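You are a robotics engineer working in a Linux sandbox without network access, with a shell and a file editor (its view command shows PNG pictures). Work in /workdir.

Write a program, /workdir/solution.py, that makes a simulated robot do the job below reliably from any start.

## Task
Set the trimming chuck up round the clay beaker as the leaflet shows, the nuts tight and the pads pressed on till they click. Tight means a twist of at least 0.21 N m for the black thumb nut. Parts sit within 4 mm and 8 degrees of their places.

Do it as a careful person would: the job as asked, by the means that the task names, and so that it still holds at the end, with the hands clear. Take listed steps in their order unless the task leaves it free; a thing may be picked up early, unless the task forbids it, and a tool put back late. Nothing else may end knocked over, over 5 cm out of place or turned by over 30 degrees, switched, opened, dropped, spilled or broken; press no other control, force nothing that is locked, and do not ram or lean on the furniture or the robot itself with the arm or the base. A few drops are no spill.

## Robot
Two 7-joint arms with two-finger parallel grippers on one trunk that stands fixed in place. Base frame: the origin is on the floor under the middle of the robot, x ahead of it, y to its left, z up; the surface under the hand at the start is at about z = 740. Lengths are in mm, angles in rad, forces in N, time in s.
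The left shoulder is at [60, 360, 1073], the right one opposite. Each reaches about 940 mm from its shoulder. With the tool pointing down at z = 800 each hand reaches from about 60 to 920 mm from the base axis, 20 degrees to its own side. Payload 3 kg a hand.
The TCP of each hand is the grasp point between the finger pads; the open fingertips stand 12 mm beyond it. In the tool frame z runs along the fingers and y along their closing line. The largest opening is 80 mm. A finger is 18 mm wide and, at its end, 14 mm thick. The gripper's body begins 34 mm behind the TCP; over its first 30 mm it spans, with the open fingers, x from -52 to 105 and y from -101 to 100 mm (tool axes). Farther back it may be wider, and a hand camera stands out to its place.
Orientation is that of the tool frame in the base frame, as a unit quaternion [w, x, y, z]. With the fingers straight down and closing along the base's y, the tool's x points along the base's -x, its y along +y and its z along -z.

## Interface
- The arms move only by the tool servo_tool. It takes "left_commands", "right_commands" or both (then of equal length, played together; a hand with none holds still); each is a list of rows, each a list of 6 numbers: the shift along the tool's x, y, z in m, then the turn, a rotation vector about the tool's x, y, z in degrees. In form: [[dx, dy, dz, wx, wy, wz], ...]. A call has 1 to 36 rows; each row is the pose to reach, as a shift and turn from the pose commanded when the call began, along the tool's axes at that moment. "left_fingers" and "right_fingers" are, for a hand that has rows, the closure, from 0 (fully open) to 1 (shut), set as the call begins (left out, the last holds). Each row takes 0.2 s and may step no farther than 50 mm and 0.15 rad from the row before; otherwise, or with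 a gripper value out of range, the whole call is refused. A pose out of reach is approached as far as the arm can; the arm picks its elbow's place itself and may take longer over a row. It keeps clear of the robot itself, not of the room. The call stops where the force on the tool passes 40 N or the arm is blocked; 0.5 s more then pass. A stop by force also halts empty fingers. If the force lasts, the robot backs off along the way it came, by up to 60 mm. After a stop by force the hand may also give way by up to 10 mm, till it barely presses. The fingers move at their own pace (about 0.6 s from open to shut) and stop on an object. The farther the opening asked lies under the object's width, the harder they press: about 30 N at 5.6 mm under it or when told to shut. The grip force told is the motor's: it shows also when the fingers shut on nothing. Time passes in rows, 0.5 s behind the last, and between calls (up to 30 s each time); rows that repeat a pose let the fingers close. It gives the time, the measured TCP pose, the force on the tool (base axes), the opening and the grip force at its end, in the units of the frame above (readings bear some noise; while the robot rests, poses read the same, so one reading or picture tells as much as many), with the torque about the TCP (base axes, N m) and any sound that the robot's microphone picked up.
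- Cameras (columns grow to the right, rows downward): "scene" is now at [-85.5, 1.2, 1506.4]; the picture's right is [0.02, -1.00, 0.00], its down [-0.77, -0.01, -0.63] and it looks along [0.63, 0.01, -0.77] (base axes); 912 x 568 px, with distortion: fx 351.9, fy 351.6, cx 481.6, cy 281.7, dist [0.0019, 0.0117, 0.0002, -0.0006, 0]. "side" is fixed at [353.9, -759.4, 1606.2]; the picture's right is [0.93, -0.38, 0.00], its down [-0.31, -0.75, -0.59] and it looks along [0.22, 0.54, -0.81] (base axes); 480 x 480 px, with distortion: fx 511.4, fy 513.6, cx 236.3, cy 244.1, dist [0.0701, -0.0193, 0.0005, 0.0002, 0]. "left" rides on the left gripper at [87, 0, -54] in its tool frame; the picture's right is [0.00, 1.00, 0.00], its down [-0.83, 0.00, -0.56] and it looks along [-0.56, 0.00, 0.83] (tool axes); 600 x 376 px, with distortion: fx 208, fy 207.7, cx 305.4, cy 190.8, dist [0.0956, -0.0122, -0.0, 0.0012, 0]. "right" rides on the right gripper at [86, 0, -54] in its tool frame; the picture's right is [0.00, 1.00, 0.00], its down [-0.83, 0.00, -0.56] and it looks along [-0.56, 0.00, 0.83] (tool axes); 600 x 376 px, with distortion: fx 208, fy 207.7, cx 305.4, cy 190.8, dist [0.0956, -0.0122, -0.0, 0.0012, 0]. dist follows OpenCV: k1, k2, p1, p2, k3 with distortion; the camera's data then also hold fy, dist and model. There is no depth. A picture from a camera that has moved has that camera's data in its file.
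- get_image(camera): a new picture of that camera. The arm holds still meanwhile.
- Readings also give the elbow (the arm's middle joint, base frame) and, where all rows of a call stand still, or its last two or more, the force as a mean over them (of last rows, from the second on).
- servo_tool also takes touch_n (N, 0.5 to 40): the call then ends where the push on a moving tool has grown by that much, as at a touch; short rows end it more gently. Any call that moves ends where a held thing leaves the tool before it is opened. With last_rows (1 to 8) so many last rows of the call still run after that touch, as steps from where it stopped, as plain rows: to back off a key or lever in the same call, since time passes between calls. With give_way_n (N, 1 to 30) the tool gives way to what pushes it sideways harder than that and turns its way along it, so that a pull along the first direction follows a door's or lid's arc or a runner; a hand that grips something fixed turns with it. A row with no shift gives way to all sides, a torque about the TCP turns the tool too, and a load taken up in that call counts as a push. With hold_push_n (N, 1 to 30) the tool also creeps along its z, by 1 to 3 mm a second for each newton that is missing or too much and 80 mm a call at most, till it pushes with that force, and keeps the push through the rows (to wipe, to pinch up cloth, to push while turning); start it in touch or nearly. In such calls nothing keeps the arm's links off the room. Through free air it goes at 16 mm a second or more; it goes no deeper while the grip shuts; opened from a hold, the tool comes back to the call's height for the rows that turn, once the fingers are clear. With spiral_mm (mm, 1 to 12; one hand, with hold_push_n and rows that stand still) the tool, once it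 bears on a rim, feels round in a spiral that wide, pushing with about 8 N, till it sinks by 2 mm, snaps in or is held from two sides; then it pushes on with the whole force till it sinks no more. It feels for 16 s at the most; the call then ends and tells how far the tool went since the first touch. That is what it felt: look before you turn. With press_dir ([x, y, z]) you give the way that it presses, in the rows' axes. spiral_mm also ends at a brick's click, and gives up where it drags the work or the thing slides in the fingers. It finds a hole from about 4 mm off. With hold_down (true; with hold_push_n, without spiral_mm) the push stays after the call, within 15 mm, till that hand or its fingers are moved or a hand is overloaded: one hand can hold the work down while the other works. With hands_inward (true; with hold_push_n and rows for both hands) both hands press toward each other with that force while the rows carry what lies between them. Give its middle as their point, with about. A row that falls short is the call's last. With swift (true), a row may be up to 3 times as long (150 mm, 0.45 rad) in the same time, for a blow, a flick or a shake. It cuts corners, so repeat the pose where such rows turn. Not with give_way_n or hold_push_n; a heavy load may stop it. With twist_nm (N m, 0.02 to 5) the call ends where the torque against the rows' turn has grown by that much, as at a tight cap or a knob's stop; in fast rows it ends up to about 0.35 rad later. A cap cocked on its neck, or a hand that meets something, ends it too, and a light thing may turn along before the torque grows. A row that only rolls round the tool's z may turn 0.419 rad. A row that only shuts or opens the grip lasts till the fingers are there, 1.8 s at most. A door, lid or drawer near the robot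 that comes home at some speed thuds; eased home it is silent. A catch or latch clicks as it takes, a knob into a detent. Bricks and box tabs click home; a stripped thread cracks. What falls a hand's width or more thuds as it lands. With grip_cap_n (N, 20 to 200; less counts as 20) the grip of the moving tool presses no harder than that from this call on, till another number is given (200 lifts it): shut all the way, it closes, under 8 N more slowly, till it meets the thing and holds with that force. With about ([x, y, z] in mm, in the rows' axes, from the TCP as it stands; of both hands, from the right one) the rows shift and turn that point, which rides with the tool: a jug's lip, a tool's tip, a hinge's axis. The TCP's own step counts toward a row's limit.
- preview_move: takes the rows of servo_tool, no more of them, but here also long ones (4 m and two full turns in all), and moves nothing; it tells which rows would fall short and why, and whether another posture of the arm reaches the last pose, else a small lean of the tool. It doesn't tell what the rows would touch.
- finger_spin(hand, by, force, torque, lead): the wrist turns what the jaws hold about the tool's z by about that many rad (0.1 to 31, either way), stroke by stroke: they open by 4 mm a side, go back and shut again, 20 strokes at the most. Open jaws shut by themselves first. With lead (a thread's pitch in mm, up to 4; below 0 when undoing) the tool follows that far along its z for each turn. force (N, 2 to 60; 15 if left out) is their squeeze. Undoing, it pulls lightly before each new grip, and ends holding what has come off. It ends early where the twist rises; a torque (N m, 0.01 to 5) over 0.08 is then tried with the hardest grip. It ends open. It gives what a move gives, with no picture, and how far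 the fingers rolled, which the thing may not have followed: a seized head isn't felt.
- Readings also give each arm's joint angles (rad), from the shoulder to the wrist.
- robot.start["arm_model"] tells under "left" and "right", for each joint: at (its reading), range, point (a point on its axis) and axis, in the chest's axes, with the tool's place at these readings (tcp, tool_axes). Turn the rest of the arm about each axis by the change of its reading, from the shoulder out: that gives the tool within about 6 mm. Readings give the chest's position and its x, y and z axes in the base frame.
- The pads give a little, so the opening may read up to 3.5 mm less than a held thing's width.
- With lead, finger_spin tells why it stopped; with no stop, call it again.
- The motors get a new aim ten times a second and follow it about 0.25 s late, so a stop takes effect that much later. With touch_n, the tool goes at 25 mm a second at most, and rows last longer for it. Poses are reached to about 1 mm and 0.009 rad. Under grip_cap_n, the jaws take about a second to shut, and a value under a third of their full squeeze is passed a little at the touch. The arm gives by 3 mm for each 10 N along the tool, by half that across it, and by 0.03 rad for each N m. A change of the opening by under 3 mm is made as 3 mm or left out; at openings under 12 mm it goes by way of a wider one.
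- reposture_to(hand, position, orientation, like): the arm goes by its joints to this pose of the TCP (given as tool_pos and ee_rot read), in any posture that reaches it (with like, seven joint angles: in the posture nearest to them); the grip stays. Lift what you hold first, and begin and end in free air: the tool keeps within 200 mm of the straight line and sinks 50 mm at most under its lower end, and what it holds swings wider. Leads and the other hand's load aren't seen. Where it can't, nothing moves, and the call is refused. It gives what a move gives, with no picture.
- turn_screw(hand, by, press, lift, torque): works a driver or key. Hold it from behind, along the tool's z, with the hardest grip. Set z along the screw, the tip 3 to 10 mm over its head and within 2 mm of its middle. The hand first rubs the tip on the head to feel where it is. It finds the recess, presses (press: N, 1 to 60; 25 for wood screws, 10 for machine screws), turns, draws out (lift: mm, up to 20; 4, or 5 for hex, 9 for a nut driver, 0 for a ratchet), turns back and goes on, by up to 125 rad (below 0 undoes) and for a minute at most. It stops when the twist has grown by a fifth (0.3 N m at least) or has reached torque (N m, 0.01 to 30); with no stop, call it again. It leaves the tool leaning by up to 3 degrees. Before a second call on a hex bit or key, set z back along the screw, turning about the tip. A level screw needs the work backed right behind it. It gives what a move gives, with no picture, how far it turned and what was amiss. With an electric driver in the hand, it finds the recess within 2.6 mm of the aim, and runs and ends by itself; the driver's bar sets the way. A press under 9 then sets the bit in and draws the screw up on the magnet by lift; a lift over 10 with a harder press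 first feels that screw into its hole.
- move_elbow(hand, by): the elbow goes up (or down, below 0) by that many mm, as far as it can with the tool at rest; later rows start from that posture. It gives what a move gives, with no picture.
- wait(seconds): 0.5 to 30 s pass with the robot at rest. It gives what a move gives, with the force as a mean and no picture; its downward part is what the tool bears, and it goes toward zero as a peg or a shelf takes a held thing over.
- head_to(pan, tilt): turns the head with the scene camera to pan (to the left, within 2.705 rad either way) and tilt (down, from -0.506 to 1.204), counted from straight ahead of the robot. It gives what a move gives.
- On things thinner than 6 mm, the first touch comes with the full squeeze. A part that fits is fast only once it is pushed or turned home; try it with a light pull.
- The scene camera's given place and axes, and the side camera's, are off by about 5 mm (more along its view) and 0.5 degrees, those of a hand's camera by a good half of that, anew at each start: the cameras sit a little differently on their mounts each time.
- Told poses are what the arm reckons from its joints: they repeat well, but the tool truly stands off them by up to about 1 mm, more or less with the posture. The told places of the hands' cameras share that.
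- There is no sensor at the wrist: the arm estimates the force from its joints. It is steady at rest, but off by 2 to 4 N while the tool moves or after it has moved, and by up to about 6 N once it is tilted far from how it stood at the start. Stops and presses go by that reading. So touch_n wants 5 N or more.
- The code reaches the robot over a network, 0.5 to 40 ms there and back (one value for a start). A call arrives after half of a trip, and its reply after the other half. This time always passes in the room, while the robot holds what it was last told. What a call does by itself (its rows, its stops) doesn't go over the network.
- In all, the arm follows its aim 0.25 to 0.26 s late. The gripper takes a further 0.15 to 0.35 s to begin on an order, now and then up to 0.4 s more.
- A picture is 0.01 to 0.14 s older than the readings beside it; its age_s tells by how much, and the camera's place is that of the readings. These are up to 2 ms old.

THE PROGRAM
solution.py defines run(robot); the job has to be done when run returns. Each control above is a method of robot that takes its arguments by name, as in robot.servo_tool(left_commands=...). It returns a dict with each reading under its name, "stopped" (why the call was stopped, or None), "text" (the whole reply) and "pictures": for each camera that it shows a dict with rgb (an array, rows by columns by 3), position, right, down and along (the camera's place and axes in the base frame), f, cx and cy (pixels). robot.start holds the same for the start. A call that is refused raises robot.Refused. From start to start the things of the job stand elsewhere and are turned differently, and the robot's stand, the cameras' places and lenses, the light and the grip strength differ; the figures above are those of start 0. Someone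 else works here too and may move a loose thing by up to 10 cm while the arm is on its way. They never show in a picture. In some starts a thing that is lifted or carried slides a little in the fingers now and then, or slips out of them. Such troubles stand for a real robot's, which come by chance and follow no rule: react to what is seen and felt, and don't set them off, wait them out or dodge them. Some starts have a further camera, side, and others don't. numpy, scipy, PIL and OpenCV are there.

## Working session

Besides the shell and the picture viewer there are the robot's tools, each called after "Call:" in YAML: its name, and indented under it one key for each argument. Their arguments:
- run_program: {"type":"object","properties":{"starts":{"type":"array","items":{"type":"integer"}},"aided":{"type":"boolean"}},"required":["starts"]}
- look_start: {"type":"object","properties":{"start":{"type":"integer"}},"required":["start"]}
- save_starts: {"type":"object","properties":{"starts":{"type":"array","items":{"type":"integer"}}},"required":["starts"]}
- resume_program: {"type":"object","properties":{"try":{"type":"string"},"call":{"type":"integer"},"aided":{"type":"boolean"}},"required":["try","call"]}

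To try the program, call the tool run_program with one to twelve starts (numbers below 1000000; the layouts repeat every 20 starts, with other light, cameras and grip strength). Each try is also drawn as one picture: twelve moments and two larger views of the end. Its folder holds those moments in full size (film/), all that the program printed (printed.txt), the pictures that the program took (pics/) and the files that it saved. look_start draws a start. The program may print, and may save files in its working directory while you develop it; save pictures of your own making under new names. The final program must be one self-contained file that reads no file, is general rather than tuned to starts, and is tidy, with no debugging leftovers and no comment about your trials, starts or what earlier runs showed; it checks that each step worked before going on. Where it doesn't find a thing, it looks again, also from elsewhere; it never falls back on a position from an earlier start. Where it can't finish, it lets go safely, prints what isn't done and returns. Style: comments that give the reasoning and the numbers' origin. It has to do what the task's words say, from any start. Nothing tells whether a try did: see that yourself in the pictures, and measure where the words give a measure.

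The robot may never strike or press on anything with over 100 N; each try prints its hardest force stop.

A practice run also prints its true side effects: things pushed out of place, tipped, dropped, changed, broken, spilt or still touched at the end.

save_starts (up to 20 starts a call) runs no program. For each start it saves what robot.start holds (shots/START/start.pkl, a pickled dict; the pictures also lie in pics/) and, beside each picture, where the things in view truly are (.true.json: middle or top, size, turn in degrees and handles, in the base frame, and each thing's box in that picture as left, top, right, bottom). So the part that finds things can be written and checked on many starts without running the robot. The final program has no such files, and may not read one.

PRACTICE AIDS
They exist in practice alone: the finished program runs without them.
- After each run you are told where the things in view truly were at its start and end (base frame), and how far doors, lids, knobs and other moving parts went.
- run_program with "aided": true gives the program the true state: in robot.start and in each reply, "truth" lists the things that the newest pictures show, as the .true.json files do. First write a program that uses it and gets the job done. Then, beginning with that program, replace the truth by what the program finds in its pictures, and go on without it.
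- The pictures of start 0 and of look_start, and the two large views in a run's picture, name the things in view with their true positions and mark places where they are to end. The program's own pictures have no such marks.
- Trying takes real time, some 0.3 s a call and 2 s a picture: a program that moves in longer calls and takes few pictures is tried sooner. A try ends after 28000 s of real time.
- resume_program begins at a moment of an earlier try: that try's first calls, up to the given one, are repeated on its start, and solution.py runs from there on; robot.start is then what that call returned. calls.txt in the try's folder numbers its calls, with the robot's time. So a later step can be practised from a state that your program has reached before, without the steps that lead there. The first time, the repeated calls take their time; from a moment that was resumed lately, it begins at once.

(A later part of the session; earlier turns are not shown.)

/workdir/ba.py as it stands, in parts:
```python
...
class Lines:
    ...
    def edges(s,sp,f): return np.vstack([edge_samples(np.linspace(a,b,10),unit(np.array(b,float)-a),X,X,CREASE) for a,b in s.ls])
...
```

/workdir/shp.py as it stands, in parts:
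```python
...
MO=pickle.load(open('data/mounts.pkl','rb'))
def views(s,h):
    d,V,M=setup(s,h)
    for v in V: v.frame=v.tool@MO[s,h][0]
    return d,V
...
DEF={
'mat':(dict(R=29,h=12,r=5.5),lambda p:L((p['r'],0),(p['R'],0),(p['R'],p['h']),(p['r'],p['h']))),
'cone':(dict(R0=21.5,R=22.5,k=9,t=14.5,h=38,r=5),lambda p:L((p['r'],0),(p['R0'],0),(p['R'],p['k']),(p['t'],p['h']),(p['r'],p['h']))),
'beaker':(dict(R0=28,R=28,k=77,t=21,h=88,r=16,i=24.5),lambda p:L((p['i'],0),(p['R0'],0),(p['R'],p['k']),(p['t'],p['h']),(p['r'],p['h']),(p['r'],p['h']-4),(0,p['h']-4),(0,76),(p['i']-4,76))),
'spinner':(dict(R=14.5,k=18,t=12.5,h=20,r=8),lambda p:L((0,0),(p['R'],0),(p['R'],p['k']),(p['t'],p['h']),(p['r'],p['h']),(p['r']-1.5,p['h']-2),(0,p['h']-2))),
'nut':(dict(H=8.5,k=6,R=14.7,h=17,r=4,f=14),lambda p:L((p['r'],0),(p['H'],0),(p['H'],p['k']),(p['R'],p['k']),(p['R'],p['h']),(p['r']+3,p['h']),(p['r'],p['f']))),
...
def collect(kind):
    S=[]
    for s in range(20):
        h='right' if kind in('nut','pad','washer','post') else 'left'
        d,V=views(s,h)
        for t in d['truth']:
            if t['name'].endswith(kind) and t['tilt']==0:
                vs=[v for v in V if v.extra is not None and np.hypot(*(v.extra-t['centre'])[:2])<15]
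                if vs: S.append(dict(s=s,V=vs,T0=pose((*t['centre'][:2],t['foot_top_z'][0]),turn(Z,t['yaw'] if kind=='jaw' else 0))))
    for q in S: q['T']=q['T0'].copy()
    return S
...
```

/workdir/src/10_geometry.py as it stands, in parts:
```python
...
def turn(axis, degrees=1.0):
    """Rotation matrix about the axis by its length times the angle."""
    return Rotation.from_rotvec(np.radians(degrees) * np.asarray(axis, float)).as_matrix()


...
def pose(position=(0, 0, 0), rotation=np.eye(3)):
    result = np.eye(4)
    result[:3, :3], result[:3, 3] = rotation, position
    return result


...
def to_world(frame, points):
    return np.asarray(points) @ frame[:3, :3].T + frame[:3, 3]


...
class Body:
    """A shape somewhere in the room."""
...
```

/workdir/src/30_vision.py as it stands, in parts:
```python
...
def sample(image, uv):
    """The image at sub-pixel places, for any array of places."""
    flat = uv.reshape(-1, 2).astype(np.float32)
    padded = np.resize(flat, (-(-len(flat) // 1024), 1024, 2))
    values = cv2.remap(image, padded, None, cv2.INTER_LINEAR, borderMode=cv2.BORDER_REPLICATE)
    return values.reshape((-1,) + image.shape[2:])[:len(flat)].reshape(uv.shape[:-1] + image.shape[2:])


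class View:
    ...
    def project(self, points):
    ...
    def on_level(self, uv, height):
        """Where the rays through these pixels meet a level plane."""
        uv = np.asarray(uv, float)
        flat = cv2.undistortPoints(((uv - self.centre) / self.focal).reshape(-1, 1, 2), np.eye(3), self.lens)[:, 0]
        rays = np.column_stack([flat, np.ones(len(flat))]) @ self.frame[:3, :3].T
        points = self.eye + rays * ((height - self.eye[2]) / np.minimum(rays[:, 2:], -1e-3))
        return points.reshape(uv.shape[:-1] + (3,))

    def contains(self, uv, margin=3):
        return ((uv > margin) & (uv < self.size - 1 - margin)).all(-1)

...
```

View /workdir/tmp/a.png

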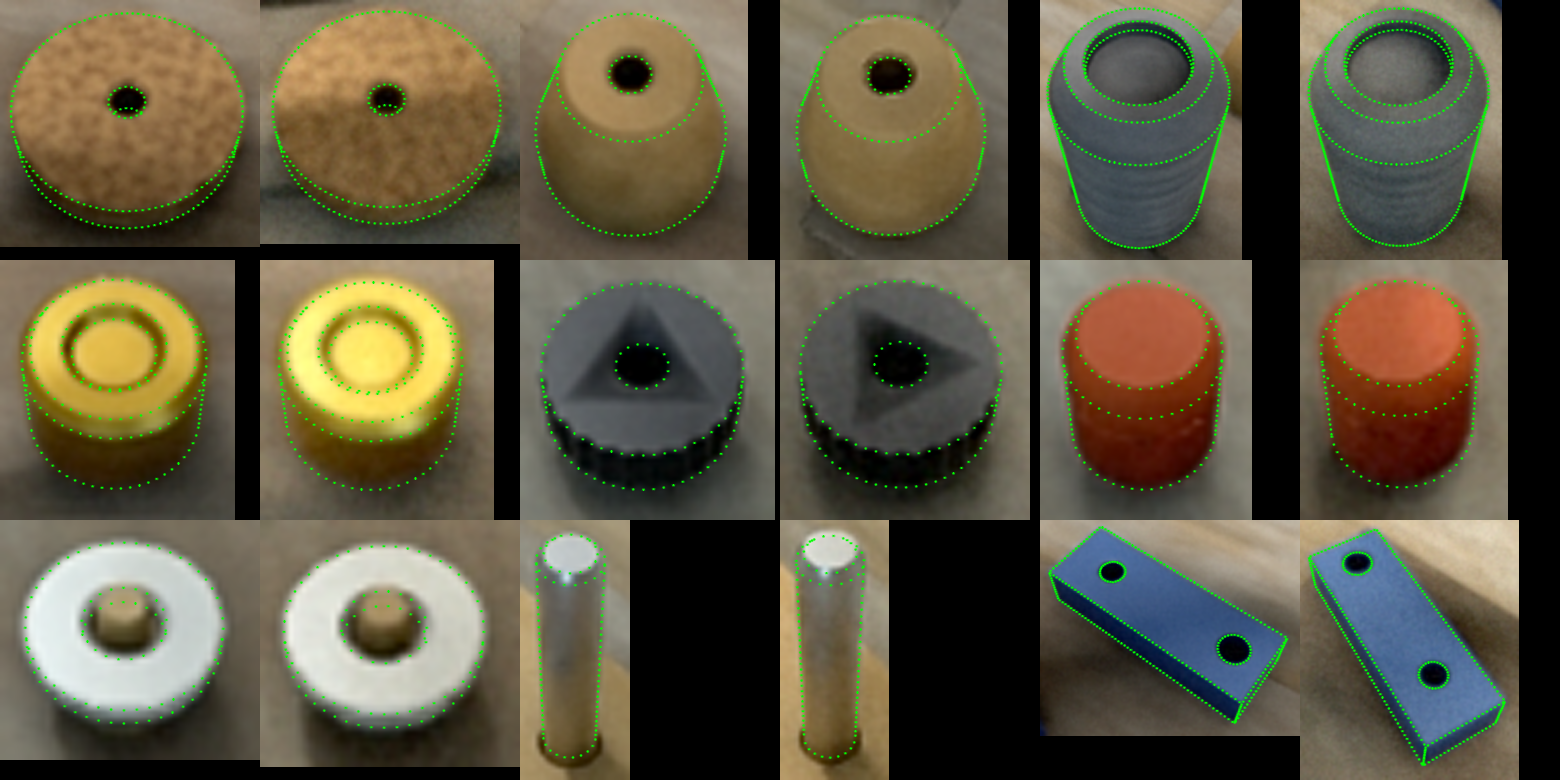

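```bash
cd /workdir; cat > col.py <<'EOF'
from shp import *
import collections
SHP={k:f(p) for k,(p,f) in DEF.items()}
def hull(v,b,er=2):
    uv=v.project(to_world(b.frame,b.shape.edges(True)[:,:3])); m=np.zeros(v.rgb.shape[:2],np.uint8)
    if not v.contains(uv).all(): return None
    cv2.fillConvexPoly(m,cv2.convexHull(uv.astype(np.int32)),1); return m
pts=collections.defaultdict(list)
for s in range(20):
  for h in('left','right'):
    d,V=views(s,h); P=MO[s,h][1]
    v=[v for v in V if v.tag=='plate'][0]; g=np.mgrid[-70:70:5,-70:70:5].reshape(2,-1).T
    W=np.median(sample(v.rgb.astype(np.float32),v.project(to_world(P,np.c_[g,0*g[:,0]]))),0); W=W/W[1]
    for v in V:
        if v.tag!='survey': continue
        im=cv2.GaussianBlur(v.rgb.astype(np.float32),(0,0),1.0)/W; l=np.log(im+6)
        uu=np.stack(np.meshgrid(np.arange(600),np.arange(376)),-1); Q=v.on_level(uu,752)-P[:3,3]
        area=(Q[...,0]>-200)&(Q[...,0]<130)&(abs(Q[...,1])<470)&(uu[...,1]<235)
        ref=np.median(l[area][:,1]); F=np.dstack([l[...,0]-l[...,1],l[...,1]-l[...,2],l[...,1]-ref])
        used=np.hypot(Q[...,0],Q[...,1])<165
        for t in d['truth'][1:]:
            k=t['name'].split()[-1]
            if t['tilt']: used|=np.hypot(*(Q+P[:3,3]-t['centre'])[...,:2].T).T<90; continue
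            b=Body(SHP[k],pose((*t['centre'][:2],t['foot_top_z'][0]),turn(Z,t['yaw']))); m=hull(v,b)
            if m is None: used|=np.hypot(*(Q+P[:3,3]-t['centre'])[...,:2].T).T<90; continue
            used|=cv2.dilate(m,np.ones((9,9)))>0
            m=(cv2.erode(m,np.ones((3,3) if k in('post','washer') else (5,5)))>0)&(uu[...,1]<235)
            if m.sum()>20: x=F[m]; pts[k].append(x[np.random.randint(len(x),size=100)])
        if h=='left':
            for k,m in(('board',area&~used&(abs(Q[...,1])<350)&(Q[...,0]>-165)),('table',area&~used&((Q[...,1]>400)|(Q[...,0]<-192)))):
                x=F[m]
                if len(x): pts[k].append(x[np.random.randint(len(x),size=100)])
for k,x in pts.items():
    a=np.vstack(x); m=np.array([np.median(y,0) for y in x])
    print(f'{k:8s}','px5/50/95',*[np.percentile(a[:,i],[5,50,95]) for i in range(3)],'| obj min/max',*[np.percentile(m[:,i],[0,100]) for i in range(3)])
# fixtures
ims=[]
for s,h,z,xr,yr in((6,'right',752,(100,420),(-220,280)),(6,'left',752,(-440,-100),(-220,280)),(6,'right',776,(140,360),(-20,140))):
    d,V=views(s,h); P=MO[s,h][1]; v=V[0 if z==752 else 1]
    xs=np.arange(*xr,0.6 if z==752 else .3); ys=np.arange(yr[1],yr[0],-.6 if z==752 else -.3); A,B=np.meshgrid(xs,ys)
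    im=sample(v.rgb,v.project(np.stack([P[0,3]+B,P[1,3]-A,0*A+z],-1)))[...,::-1].copy(); st=xs[1]-xs[0]
    for x in range(xr[0]//20*20+20,xr[1],20): c=int((x-xr[0])/st); im[:,c]=im[:,c]*.7+(0,70,0); cv2.putText(im,str(x),(c-10,10),0,.3,(0,255,255))
    for y in range(yr[0]//20*20+20,yr[1],20): c=int((yr[1]-y)/st); im[c]=im[c]*.7+(0,70,0); cv2.putText(im,str(y),(0,c),0,.3,(0,255,255))
    ims.append(im)
cv2.imwrite('tmp/a.png',np.hstack([cv2.copyMakeBorder(i,0,840-i.shape[0],0,0,0) for i in ims]))
EOF
export OMP_NUM_THREADS=1 OPENBLAS_NUM_THREADS=1; time python3 col.py
```

```text
jaw      px5/50/95 [-0.66 -0.34 -0.17] [-0.73 -0.43 -0.34] [-1.53 -0.11  0.13] | obj min/max [-0.55 -0.17] [-0.72 -0.32] [-1.56  0.18]
mat      px5/50/95 [0.32 0.37 0.47] [0.45 0.53 0.7 ] [-0.99 -0.05  0.22] | obj min/max [0.32 0.42] [0.46 0.61] [-0.58  0.19]
cone     px5/50/95 [0.25 0.29 0.39] [0.42 0.57 0.84] [-0.71  0.02  0.41] | obj min/max [0.27 0.37] [0.48 0.71] [-0.23  0.32]
spinner  px5/50/95 [0.22 0.28 0.5 ] [1.01 1.51 2.02] [-0.94 -0.24  0.27] | obj min/max [0.24 0.32] [1.07 1.79] [-0.35  0.37]
board    px5/50/95 [0.12 0.17 0.22] [0.14 0.21 0.27] [-0.47 -0.09  0.17] | obj min/max [0.13 0.2 ] [0.12 0.24] [-0.24 -0.  ]
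table    px5/50/95 [0.09 0.17 0.21] [0.11 0.24 0.33] [-0.07  0.22  0.38] | obj min/max [0.14 0.23] [0.13 0.3 ] [0.03 0.38]
pad      px5/50/95 [0.82 0.93 1.6 ] [0.49 0.66 1.34] [-2.01 -0.42 -0.14] | obj min/max [0.82 1.22] [0.49 1.  ] [-1.1  -0.17]
washer   px5/50/95 [0.03 0.06 0.2 ] [0.   0.05 0.32] [-0.08  0.57  0.79] | obj min/max [0.02 0.14] [-0.    0.13] [0.37 0.78]
nut      px5/50/95 [-0.05  0.01  0.07] [-0.06 -0.01  0.09] [-2.33 -0.72 -0.22] | obj min/max [-0.01  0.05] [-0.06  0.04] [-1.02 -0.33]
beaker   px5/50/95 [-0.03  0.04  0.1 ] [-0.04  0.01  0.08] [-0.69 -0.09  0.31] | obj min/max [0.02 0.1 ] [-0.02  0.05] [-0.35  0.17]
real	0m6.662s
user	0m6.314s
sys	0m0.303s
```

```bash
cd /workdir && ls && wc -l src/*.py *.py
```

```text
ba.py
col.py
collect.py
crops.py
data
dev.py
fit0.py
lib0.py
meas.py
mont.py
pics
runs
shots
shp.py
solution.py
src
start0
tmp
  217 src/10_geometry.py
  138 src/30_vision.py
   81 ba.py
   45 col.py
   88 collect.py
   21 crops.py
   21 dev.py
   14 fit0.py
   28 lib0.py
   34 meas.py
   14 mont.py
   58 shp.py
   88 solution.py
  847 total
```

```bash
cd /workdir && cat src/10_geometry.py src/30_vision.py
```

```text
import itertools

import cv2
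import numpy as np
from scipy import ndimage
from scipy.spatial.transform import Rotation

# ----------------------------------------------------------------------------
# Geometry. Lengths are in mm, angles in degrees; a pose is a 4 x 4 matrix.
# ----------------------------------------------------------------------------

X, Y, Z = np.eye(3)


def unit(v):
    return v / np.maximum(np.linalg.norm(v, axis=-1, keepdims=True), 1e-9)


def turn(axis, degrees=1.0):
    """Rotation matrix about the axis by its length times the angle."""
    return Rotation.from_rotvec(np.radians(degrees) * np.asarray(axis, float)).as_matrix()


def turn_vector(matrix):
    return np.degrees(Rotation.from_matrix(matrix).as_rotvec())


def angle(a, b):
    return np.degrees(np.arccos(np.clip(np.sum(unit(a) * unit(b), -1), -1, 1)))


def heading(v):
    return np.degrees(np.arctan2(v[..., 1], v[..., 0]))


def swing(a, b):
    """The shortest rotation that takes direction a to direction b."""
    axis = np.cross(a, b)
    if np.linalg.norm(axis) < 1e-6:
        axis = np.cross(a, X if abs(a[0]) < 0.9 else Y)
    return turn(unit(axis), angle(a, b))


def pose(position=(0, 0, 0), rotation=np.eye(3)):
    result = np.eye(4)
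    result[:3, :3], result[:3, 3] = rotation, position
    return result


def shifted(frame, by):
    return pose(frame[:3, 3] + by, frame[:3, :3])


def inverse(frame):
    return pose(-frame[:3, 3] @ frame[:3, :3], frame[:3, :3].T)


def to_world(frame, points):
    return np.asarray(points) @ frame[:3, :3].T + frame[:3, 3]


def to_local(frame, points):
    return (np.asarray(points) - frame[:3, 3]) @ frame[:3, :3]


def steps(start, end, spacing):
    """Points in the middles of equal pieces of a line."""
    start, end = np.asarray(start, float), np.asarray(end, float)
    count = max(1, int(round(np.linalg.norm(end - start) / spacing + 0.03)))
    return start + (np.arange(count)[:, None] + 0.5) / count * (end - start)


# An edge is kept as samples: point, tangent, the normals of its two faces, and its kind.
# A smooth edge shows only where it is the outline, a crease also where both faces are seen.
SMOOTH, CREASE = 0, 1


def edge_samples(points, tangent, first, second, kind):
    columns = [np.broadcast_to(c, points.shape) for c in (points, tangent, first, second)]
    return np.column_stack(columns + [np.full(len(points), kind)])


class Lathe:
    """A solid of revolution; its outline is a list of (radius, height), counter-clockwise."""

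    GRID, MARGIN = 0.25, 12.0

    def __init__(self, outline, at=(0, 0, 0)):
        self.outline, self.at = np.array(outline, float), np.array(at, float)
        radius, heights = self.outline[:, 0].max(), self.outline[:, 1]
        self.low = self.at + (-radius, -radius, heights.min())
        self.high = self.at + (radius, radius, heights.max())
        self.table = None

    def edges(self, spacing, facets):
        start, end = self.outline, np.roll(self.outline, -1, 0)
        normals = unit((end - start)[:, ::-1] * (1, -1))

        def ring(rz, phi):
            return np.stack([rz[0] * np.cos(phi), rz[0] * np.sin(phi), rz[1] + 0 * phi], -1)

        found = []
        for i, corner in enumerate(start):
            if corner[0] > 0:
                count = max(12, int(round(2 * np.pi * corner[0] / spacing)))
                phi = np.arange(count) * 2 * np.pi / count
                kind = CREASE if angle(normals[i - 1], normals[i]) > 25 else SMOOTH
                found.append(edge_samples(self.at + ring(corner, phi), ring((1, 0), phi + np.pi / 2),
                                          ring(normals[i - 1], phi), ring(normals[i], phi), kind))
            if normals[i, 0] > 0.3:
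                half = np.pi / facets
                phi = np.arange(facets) * 2 * half
                for rz in steps(corner, end[i], spacing):
                    found.append(edge_samples(self.at + ring(rz, phi), ring(unit(end[i] - corner), phi),
                                              ring(normals[i], phi - half), ring(normals[i], phi + half), SMOOTH))
        return np.vstack(found)

    def distance(self, points):
        """Signed distance, looked up in a table over radius and height."""
        origin = np.array([0, self.outline[:, 1].min() - self.MARGIN])
        if self.table is None:
            corners = (self.outline - origin) / self.GRID
            inside = np.zeros((corners.max(0) + self.MARGIN / self.GRID).astype(int)[::-1], np.uint8)
            cv2.fillPoly(inside, [np.round(corners).astype(np.int32)], 1)
            self.table = self.GRID * (ndimage.distance_transform_edt(1 - inside)
                                      - np.maximum(ndimage.distance_transform_edt(inside) - 1, 0))
        p = points - self.at
        cell = np.stack([p[..., 2] - origin[1], np.hypot(p[..., 0], p[..., 1])], -1) / self.GRID
        held = np.clip(np.round(cell), 0, np.array(self.table.shape) - 1)
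        index = held.astype(int)
        return np.where(np.abs(cell - held).max(-1) > 1,
                        self.MARGIN + self.GRID * np.linalg.norm(cell - held, axis=-1),
                        self.table[index[..., 0], index[..., 1]])


class Block:
    """A box between two corners, in a frame of its own. Bores (x, radius) run along its z."""

    def __init__(self, low, high, frame=np.eye(4), bores=()):
        low, high = np.minimum(low, high), np.maximum(low, high)
        self.half, self.frame, self.bores = (high - low) / 2, frame @ pose((low + high) / 2), bores
        self.bore_origin = -(low + high) / 2 * X
        corners = to_world(self.frame, self.half * list(itertools.product((-1, 1), repeat=3)))
        self.low, self.high = corners.min(0), corners.max(0)

    def edges(self, spacing, facets):
        found = []
        for along, a, b in ((X, Y, Z), (Y, Z, X), (Z, X, Y)):
            for first, second in itertools.product((a, -a), (b, -b)):
                middle, reach = (first + second) * self.half, along * self.half
                found.append(edge_samples(steps(middle - reach, middle + reach, spacing), along, first, second, CREASE))
        for (x, radius), face in itertools.product(self.bores, (Z, -Z)):
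            phi = np.arange(facets // 2) * 4 * np.pi / facets
            out = np.column_stack([np.cos(phi), np.sin(phi), 0 * phi])
            rim = self.bore_origin + x * X + radius * out + face * self.half
            found.append(edge_samples(rim, np.cross(Z, out), face, face, CREASE))
        found = np.vstack(found)
        found[:, :12] = (found[:, :12].reshape(-1, 3) @ self.frame[:3, :3].T).reshape(-1, 12)
        found[:, :3] += self.frame[:3, 3]
        return found

    def distance(self, points):
        p = to_local(self.frame, points)
        over = np.abs(p) - self.half
        result = np.linalg.norm(np.maximum(over, 0), axis=-1) + np.minimum(over.max(-1), 0)
        for x, radius in self.bores:
            result = np.maximum(result, radius - np.hypot(p[..., 0] - self.bore_origin[0] - x, p[..., 1]))
        return result

    def skin(self, spacing):
        """Points all over the surface."""
        axes = [np.linspace(-h, h, int(np.ceil(2 * h / spacing)) + 1) for h in self.half]
        points = np.stack(np.meshgrid(*axes), -1).reshape(-1, 3)
        return to_world(self.frame, points[(np.abs(points) > self.half - 1e-6).any(1)])


class Shape:
    """A union of solids, with samples of its edges for fitting it to pictures."""

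    def __init__(self, *solids, spacing=1.5):
        self.solids, self.spacing = solids, spacing
        self.low, self.high = np.min([s.low for s in solids], 0), np.max([s.high for s in solids], 0)
        self.middle, self.radius = (self.low + self.high) / 2, np.linalg.norm(self.high - self.low) / 2
        self.sampled = {}

    def edges(self, coarse=False):
        if coarse not in self.sampled:
            spacing, facets = (2 * self.spacing, 24) if coarse else (self.spacing, 60)
            self.sampled[coarse] = np.vstack([s.edges(spacing, facets) for s in self.solids])
        return self.sampled[coarse]

    def distance(self, points):
        return np.min([s.distance(points) for s in self.solids], 0)


class Body:
    """A shape somewhere in the room."""

    def __init__(self, shape, frame, kind=None):
        self.shape, self.frame, self.kind = shape, frame, kind

    @property
    def middle(self):
        return to_world(self.frame, self.shape.middle)

    @property
    def axis(self):
        return self.frame[:3, 2]

    def distance(self, points, within=np.inf):
        """Signed distance of the points; those clearly farther off than `within` get that value."""
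        local = to_local(self.frame, points)
        near = ((local > self.shape.low - within) & (local < self.shape.high + within)).all(-1)
        result = np.full(local.shape[:-1], float(within))
        if near.any():
            result[near] = np.minimum(self.shape.distance(local[near]), within)
        return result


# ----------------------------------------------------------------------------
# Fitting shapes to pictures
# ----------------------------------------------------------------------------

# Edges are sought in brightness and two colour differences. The latter count more,
# because shadows and wood grain hardly show in them.
EDGE_CHANNELS = np.array([[0.3, 0.5, 0.2], [0.9, -0.9, 0.0], [-0.4, -0.4, 0.8]], np.float32)


def told_camera(picture):
    axes = np.column_stack([picture['right'], picture['down'], picture['along']])
    return pose(picture['position'], Rotation.from_matrix(axes).as_matrix())


def sample(image, uv):
    """The image at sub-pixel places, for any array of places."""
    flat = uv.reshape(-1, 2).astype(np.float32)
    padded = np.resize(flat, (-(-len(flat) // 1024), 1024, 2))
    values = cv2.remap(image, padded, None, cv2.INTER_LINEAR, borderMode=cv2.BORDER_REPLICATE)
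    return values.reshape((-1,) + image.shape[2:])[:len(flat)].reshape(uv.shape[:-1] + image.shape[2:])


class View:
    """A picture with its camera. `screens` are bodies that rode with the camera and hide things."""

    def __init__(self, picture, frame=None, screens=()):
        self.frame = told_camera(picture) if frame is None else frame
        self.screens = list(screens)
        self.focal = np.array([picture['f'], picture.get('fy', picture['f'])])
        self.centre = np.array([picture['cx'], picture['cy']])
        self.lens = np.array(picture.get('dist', np.zeros(5)), float)
        self.rgb = np.asarray(picture['rgb'])
        self.size = np.array(self.rgb.shape[1::-1])
        self.channels = cv2.GaussianBlur(self.rgb.astype(np.float32) @ EDGE_CHANNELS.T, (0, 0), 0.6)

    @property
    def eye(self):
        return self.frame[:3, 3]

    def project(self, points):
        p = to_local(self.frame, points)
        x, y = (p[..., i] / np.maximum(p[..., 2], 1e-3) for i in (0, 1))
        k1, k2, p1, p2, k3 = self.lens
        r2 = np.minimum(x * x + y * y, 4.0)  # the lens's polynomial folds back far outside the picture
        gain = 1 + r2 * (k1 + r2 * (k2 + r2 * k3))
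        x, y = np.clip(x, -4, 4), np.clip(y, -4, 4)
        bent = [x * gain + 2 * p1 * x * y + p2 * (r2 + 2 * x * x), y * gain + 2 * p2 * x * y + p1 * (r2 + 2 * y * y)]
        return np.stack(bent, -1) * self.focal + self.centre

    def on_level(self, uv, height):
        """Where the rays through these pixels meet a level plane."""
        uv = np.asarray(uv, float)
        flat = cv2.undistortPoints(((uv - self.centre) / self.focal).reshape(-1, 1, 2), np.eye(3), self.lens)[:, 0]
        rays = np.column_stack([flat, np.ones(len(flat))]) @ self.frame[:3, :3].T
        points = self.eye + rays * ((height - self.eye[2]) / np.minimum(rays[:, 2:], -1e-3))
        return points.reshape(uv.shape[:-1] + (3,))

    def contains(self, uv, margin=3):
        return ((uv > margin) & (uv < self.size - 1 - margin)).all(-1)

    def hidden(self, points, bodies, margin=-0.3):
        """Which points lie behind one of the bodies, or come within the margin of doing so."""
        result = np.zeros(len(points), bool)
        length = np.linalg.norm(self.eye - points, axis=1)
        way = (self.eye - points) / length[:, None]
        for body in bodies:
            along = np.sum((body.middle - points) * way, 1)
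            miss = np.linalg.norm(points + along[:, None] * way - body.middle, axis=1)
            reach = body.shape.radius + max(margin, 0)
            ask = np.flatnonzero((miss < reach) & (along > -reach) & ~result)
            if len(ask):
                first = np.maximum(along[ask] - reach, 1.0 + 2 * max(margin, 0))
                last = np.maximum(np.minimum(along[ask] + reach, length[ask]), first)
                t = np.linspace(first, last, min(int(reach) + 8, 90), axis=1)
                path = points[ask, None] + t[..., None] * way[ask, None]
                result[ask] = body.distance(path, within=max(margin, 0) + 0.1).min(1) < margin
        return result

    def visible_edges(self, body, others=(), coarse=False):
        """Indices of the body's edge samples that this view shows."""
        edges = body.shape.edges(coarse)
        toward = to_local(body.frame, self.eye) - edges[:, :3]
        first, second = (np.sum(toward * edges[:, i:i + 3], 1) > 0 for i in (6, 9))
        index = np.flatnonzero(np.where(edges[:, 12] == CREASE, first | second, first ^ second))
        points = to_world(body.frame, edges[index, :3])
        keep = self.contains(self.project(points))
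        keep[keep] = ~self.hidden(points[keep], [body])
        keep[keep] = ~self.hidden(points[keep], [b for b in [*others, *self.screens] if b.shape is not body.shape
                                                 or not np.allclose(b.frame, body.frame)], margin=0.7)
        return index[keep]

    def edge_marks(self, frame, edges, reach):
        """Looks across each edge sample for the picture's edge, about `reach` pixels either way.

        Gives the sample's place, the pixels that it crosses per mm of motion (a vector),
        the pixels to go, and how clear that edge is, from 0 to 1.
        """
        points = to_world(frame, edges[:, :3])
        uv = self.project(points)
        slopes = np.stack([self.project(points + 0.1 * axis) - uv for axis in (X, Y, Z)], -1) / 0.1
        tangent = unit(np.einsum('nij,nj->ni', slopes, edges[:, 3:6] @ frame[:3, :3].T))
        normal = tangent[:, ::-1] * (1, -1)
        count = int(np.ceil(4 * reach)) + 3
        offsets = np.arange(-count, count + 1) * 0.5
        line = uv[:, None] + offsets[:, None] * normal[:, None]
        profile = sum(sample(self.channels, line + side * tangent[:, None]) for side in (-1, 0, 1)) / 3
        # A step counts relative to the brightness round it, so shaded edges weigh as lit ones do.
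        step = np.linalg.norm(profile[:, 2:] - profile[:, :-2], axis=2) / (profile[..., 0].mean(1)[:, None] + 25)
        peak = (step[:, 1:-1] >= step[:, 2:]) & (step[:, 1:-1] > step[:, :-2])
        merit = peak * np.sqrt(step[:, 1:-1]) * np.exp(-0.5 * (offsets[2:-2] / reach) ** 2)
        best, rows = merit.argmax(1), np.arange(len(points))
        before, top, after = (step[rows, best + i] for i in range(3))
        offset = offsets[best + 2] + 0.25 * np.clip((after - before) / np.maximum(2 * top - before - after, 1e-6), -1, 1)
        clarity = peak[rows, best] * top ** 2 / (top ** 2 + 0.05 ** 2)
        return points, np.einsum('ni,nij->nj', normal, slopes), offset, clarity


def motion_rows(points, gain, origin):
    """Pixels crossed per mm of shift along, and per degree of turn about, the base axes at the origin."""
    return np.column_stack([gain, np.radians(np.cross(points - origin, gain))])


def moved(frame, motion, origin):
    rotation = turn(motion[3:])
    return pose(origin + motion[:3] + rotation @ (frame[:3, 3] - origin), rotation @ frame[:3, :3])


def robust_solve(rows, offsets, clarity, reach, stiffness, strain):
    """Least squares in which stray edges fade out and springs hold the motion near -strain."""
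    motion = np.zeros(rows.shape[1])
    for scale in (1.0, 0.7, 0.5, 0.4):
        # Neighbouring samples err together, so each counts as a measure of only 1.2 pixels' worth.
        weights = clarity / (1 + ((offsets - rows @ motion) / (scale * reach)) ** 2) ** 2 / 1.2 ** 2
        weighted = rows.T * weights
        motion = np.linalg.solve(weighted @ rows + stiffness, weighted @ offsets - stiffness @ strain)
    return motion, weighted @ rows + stiffness
```

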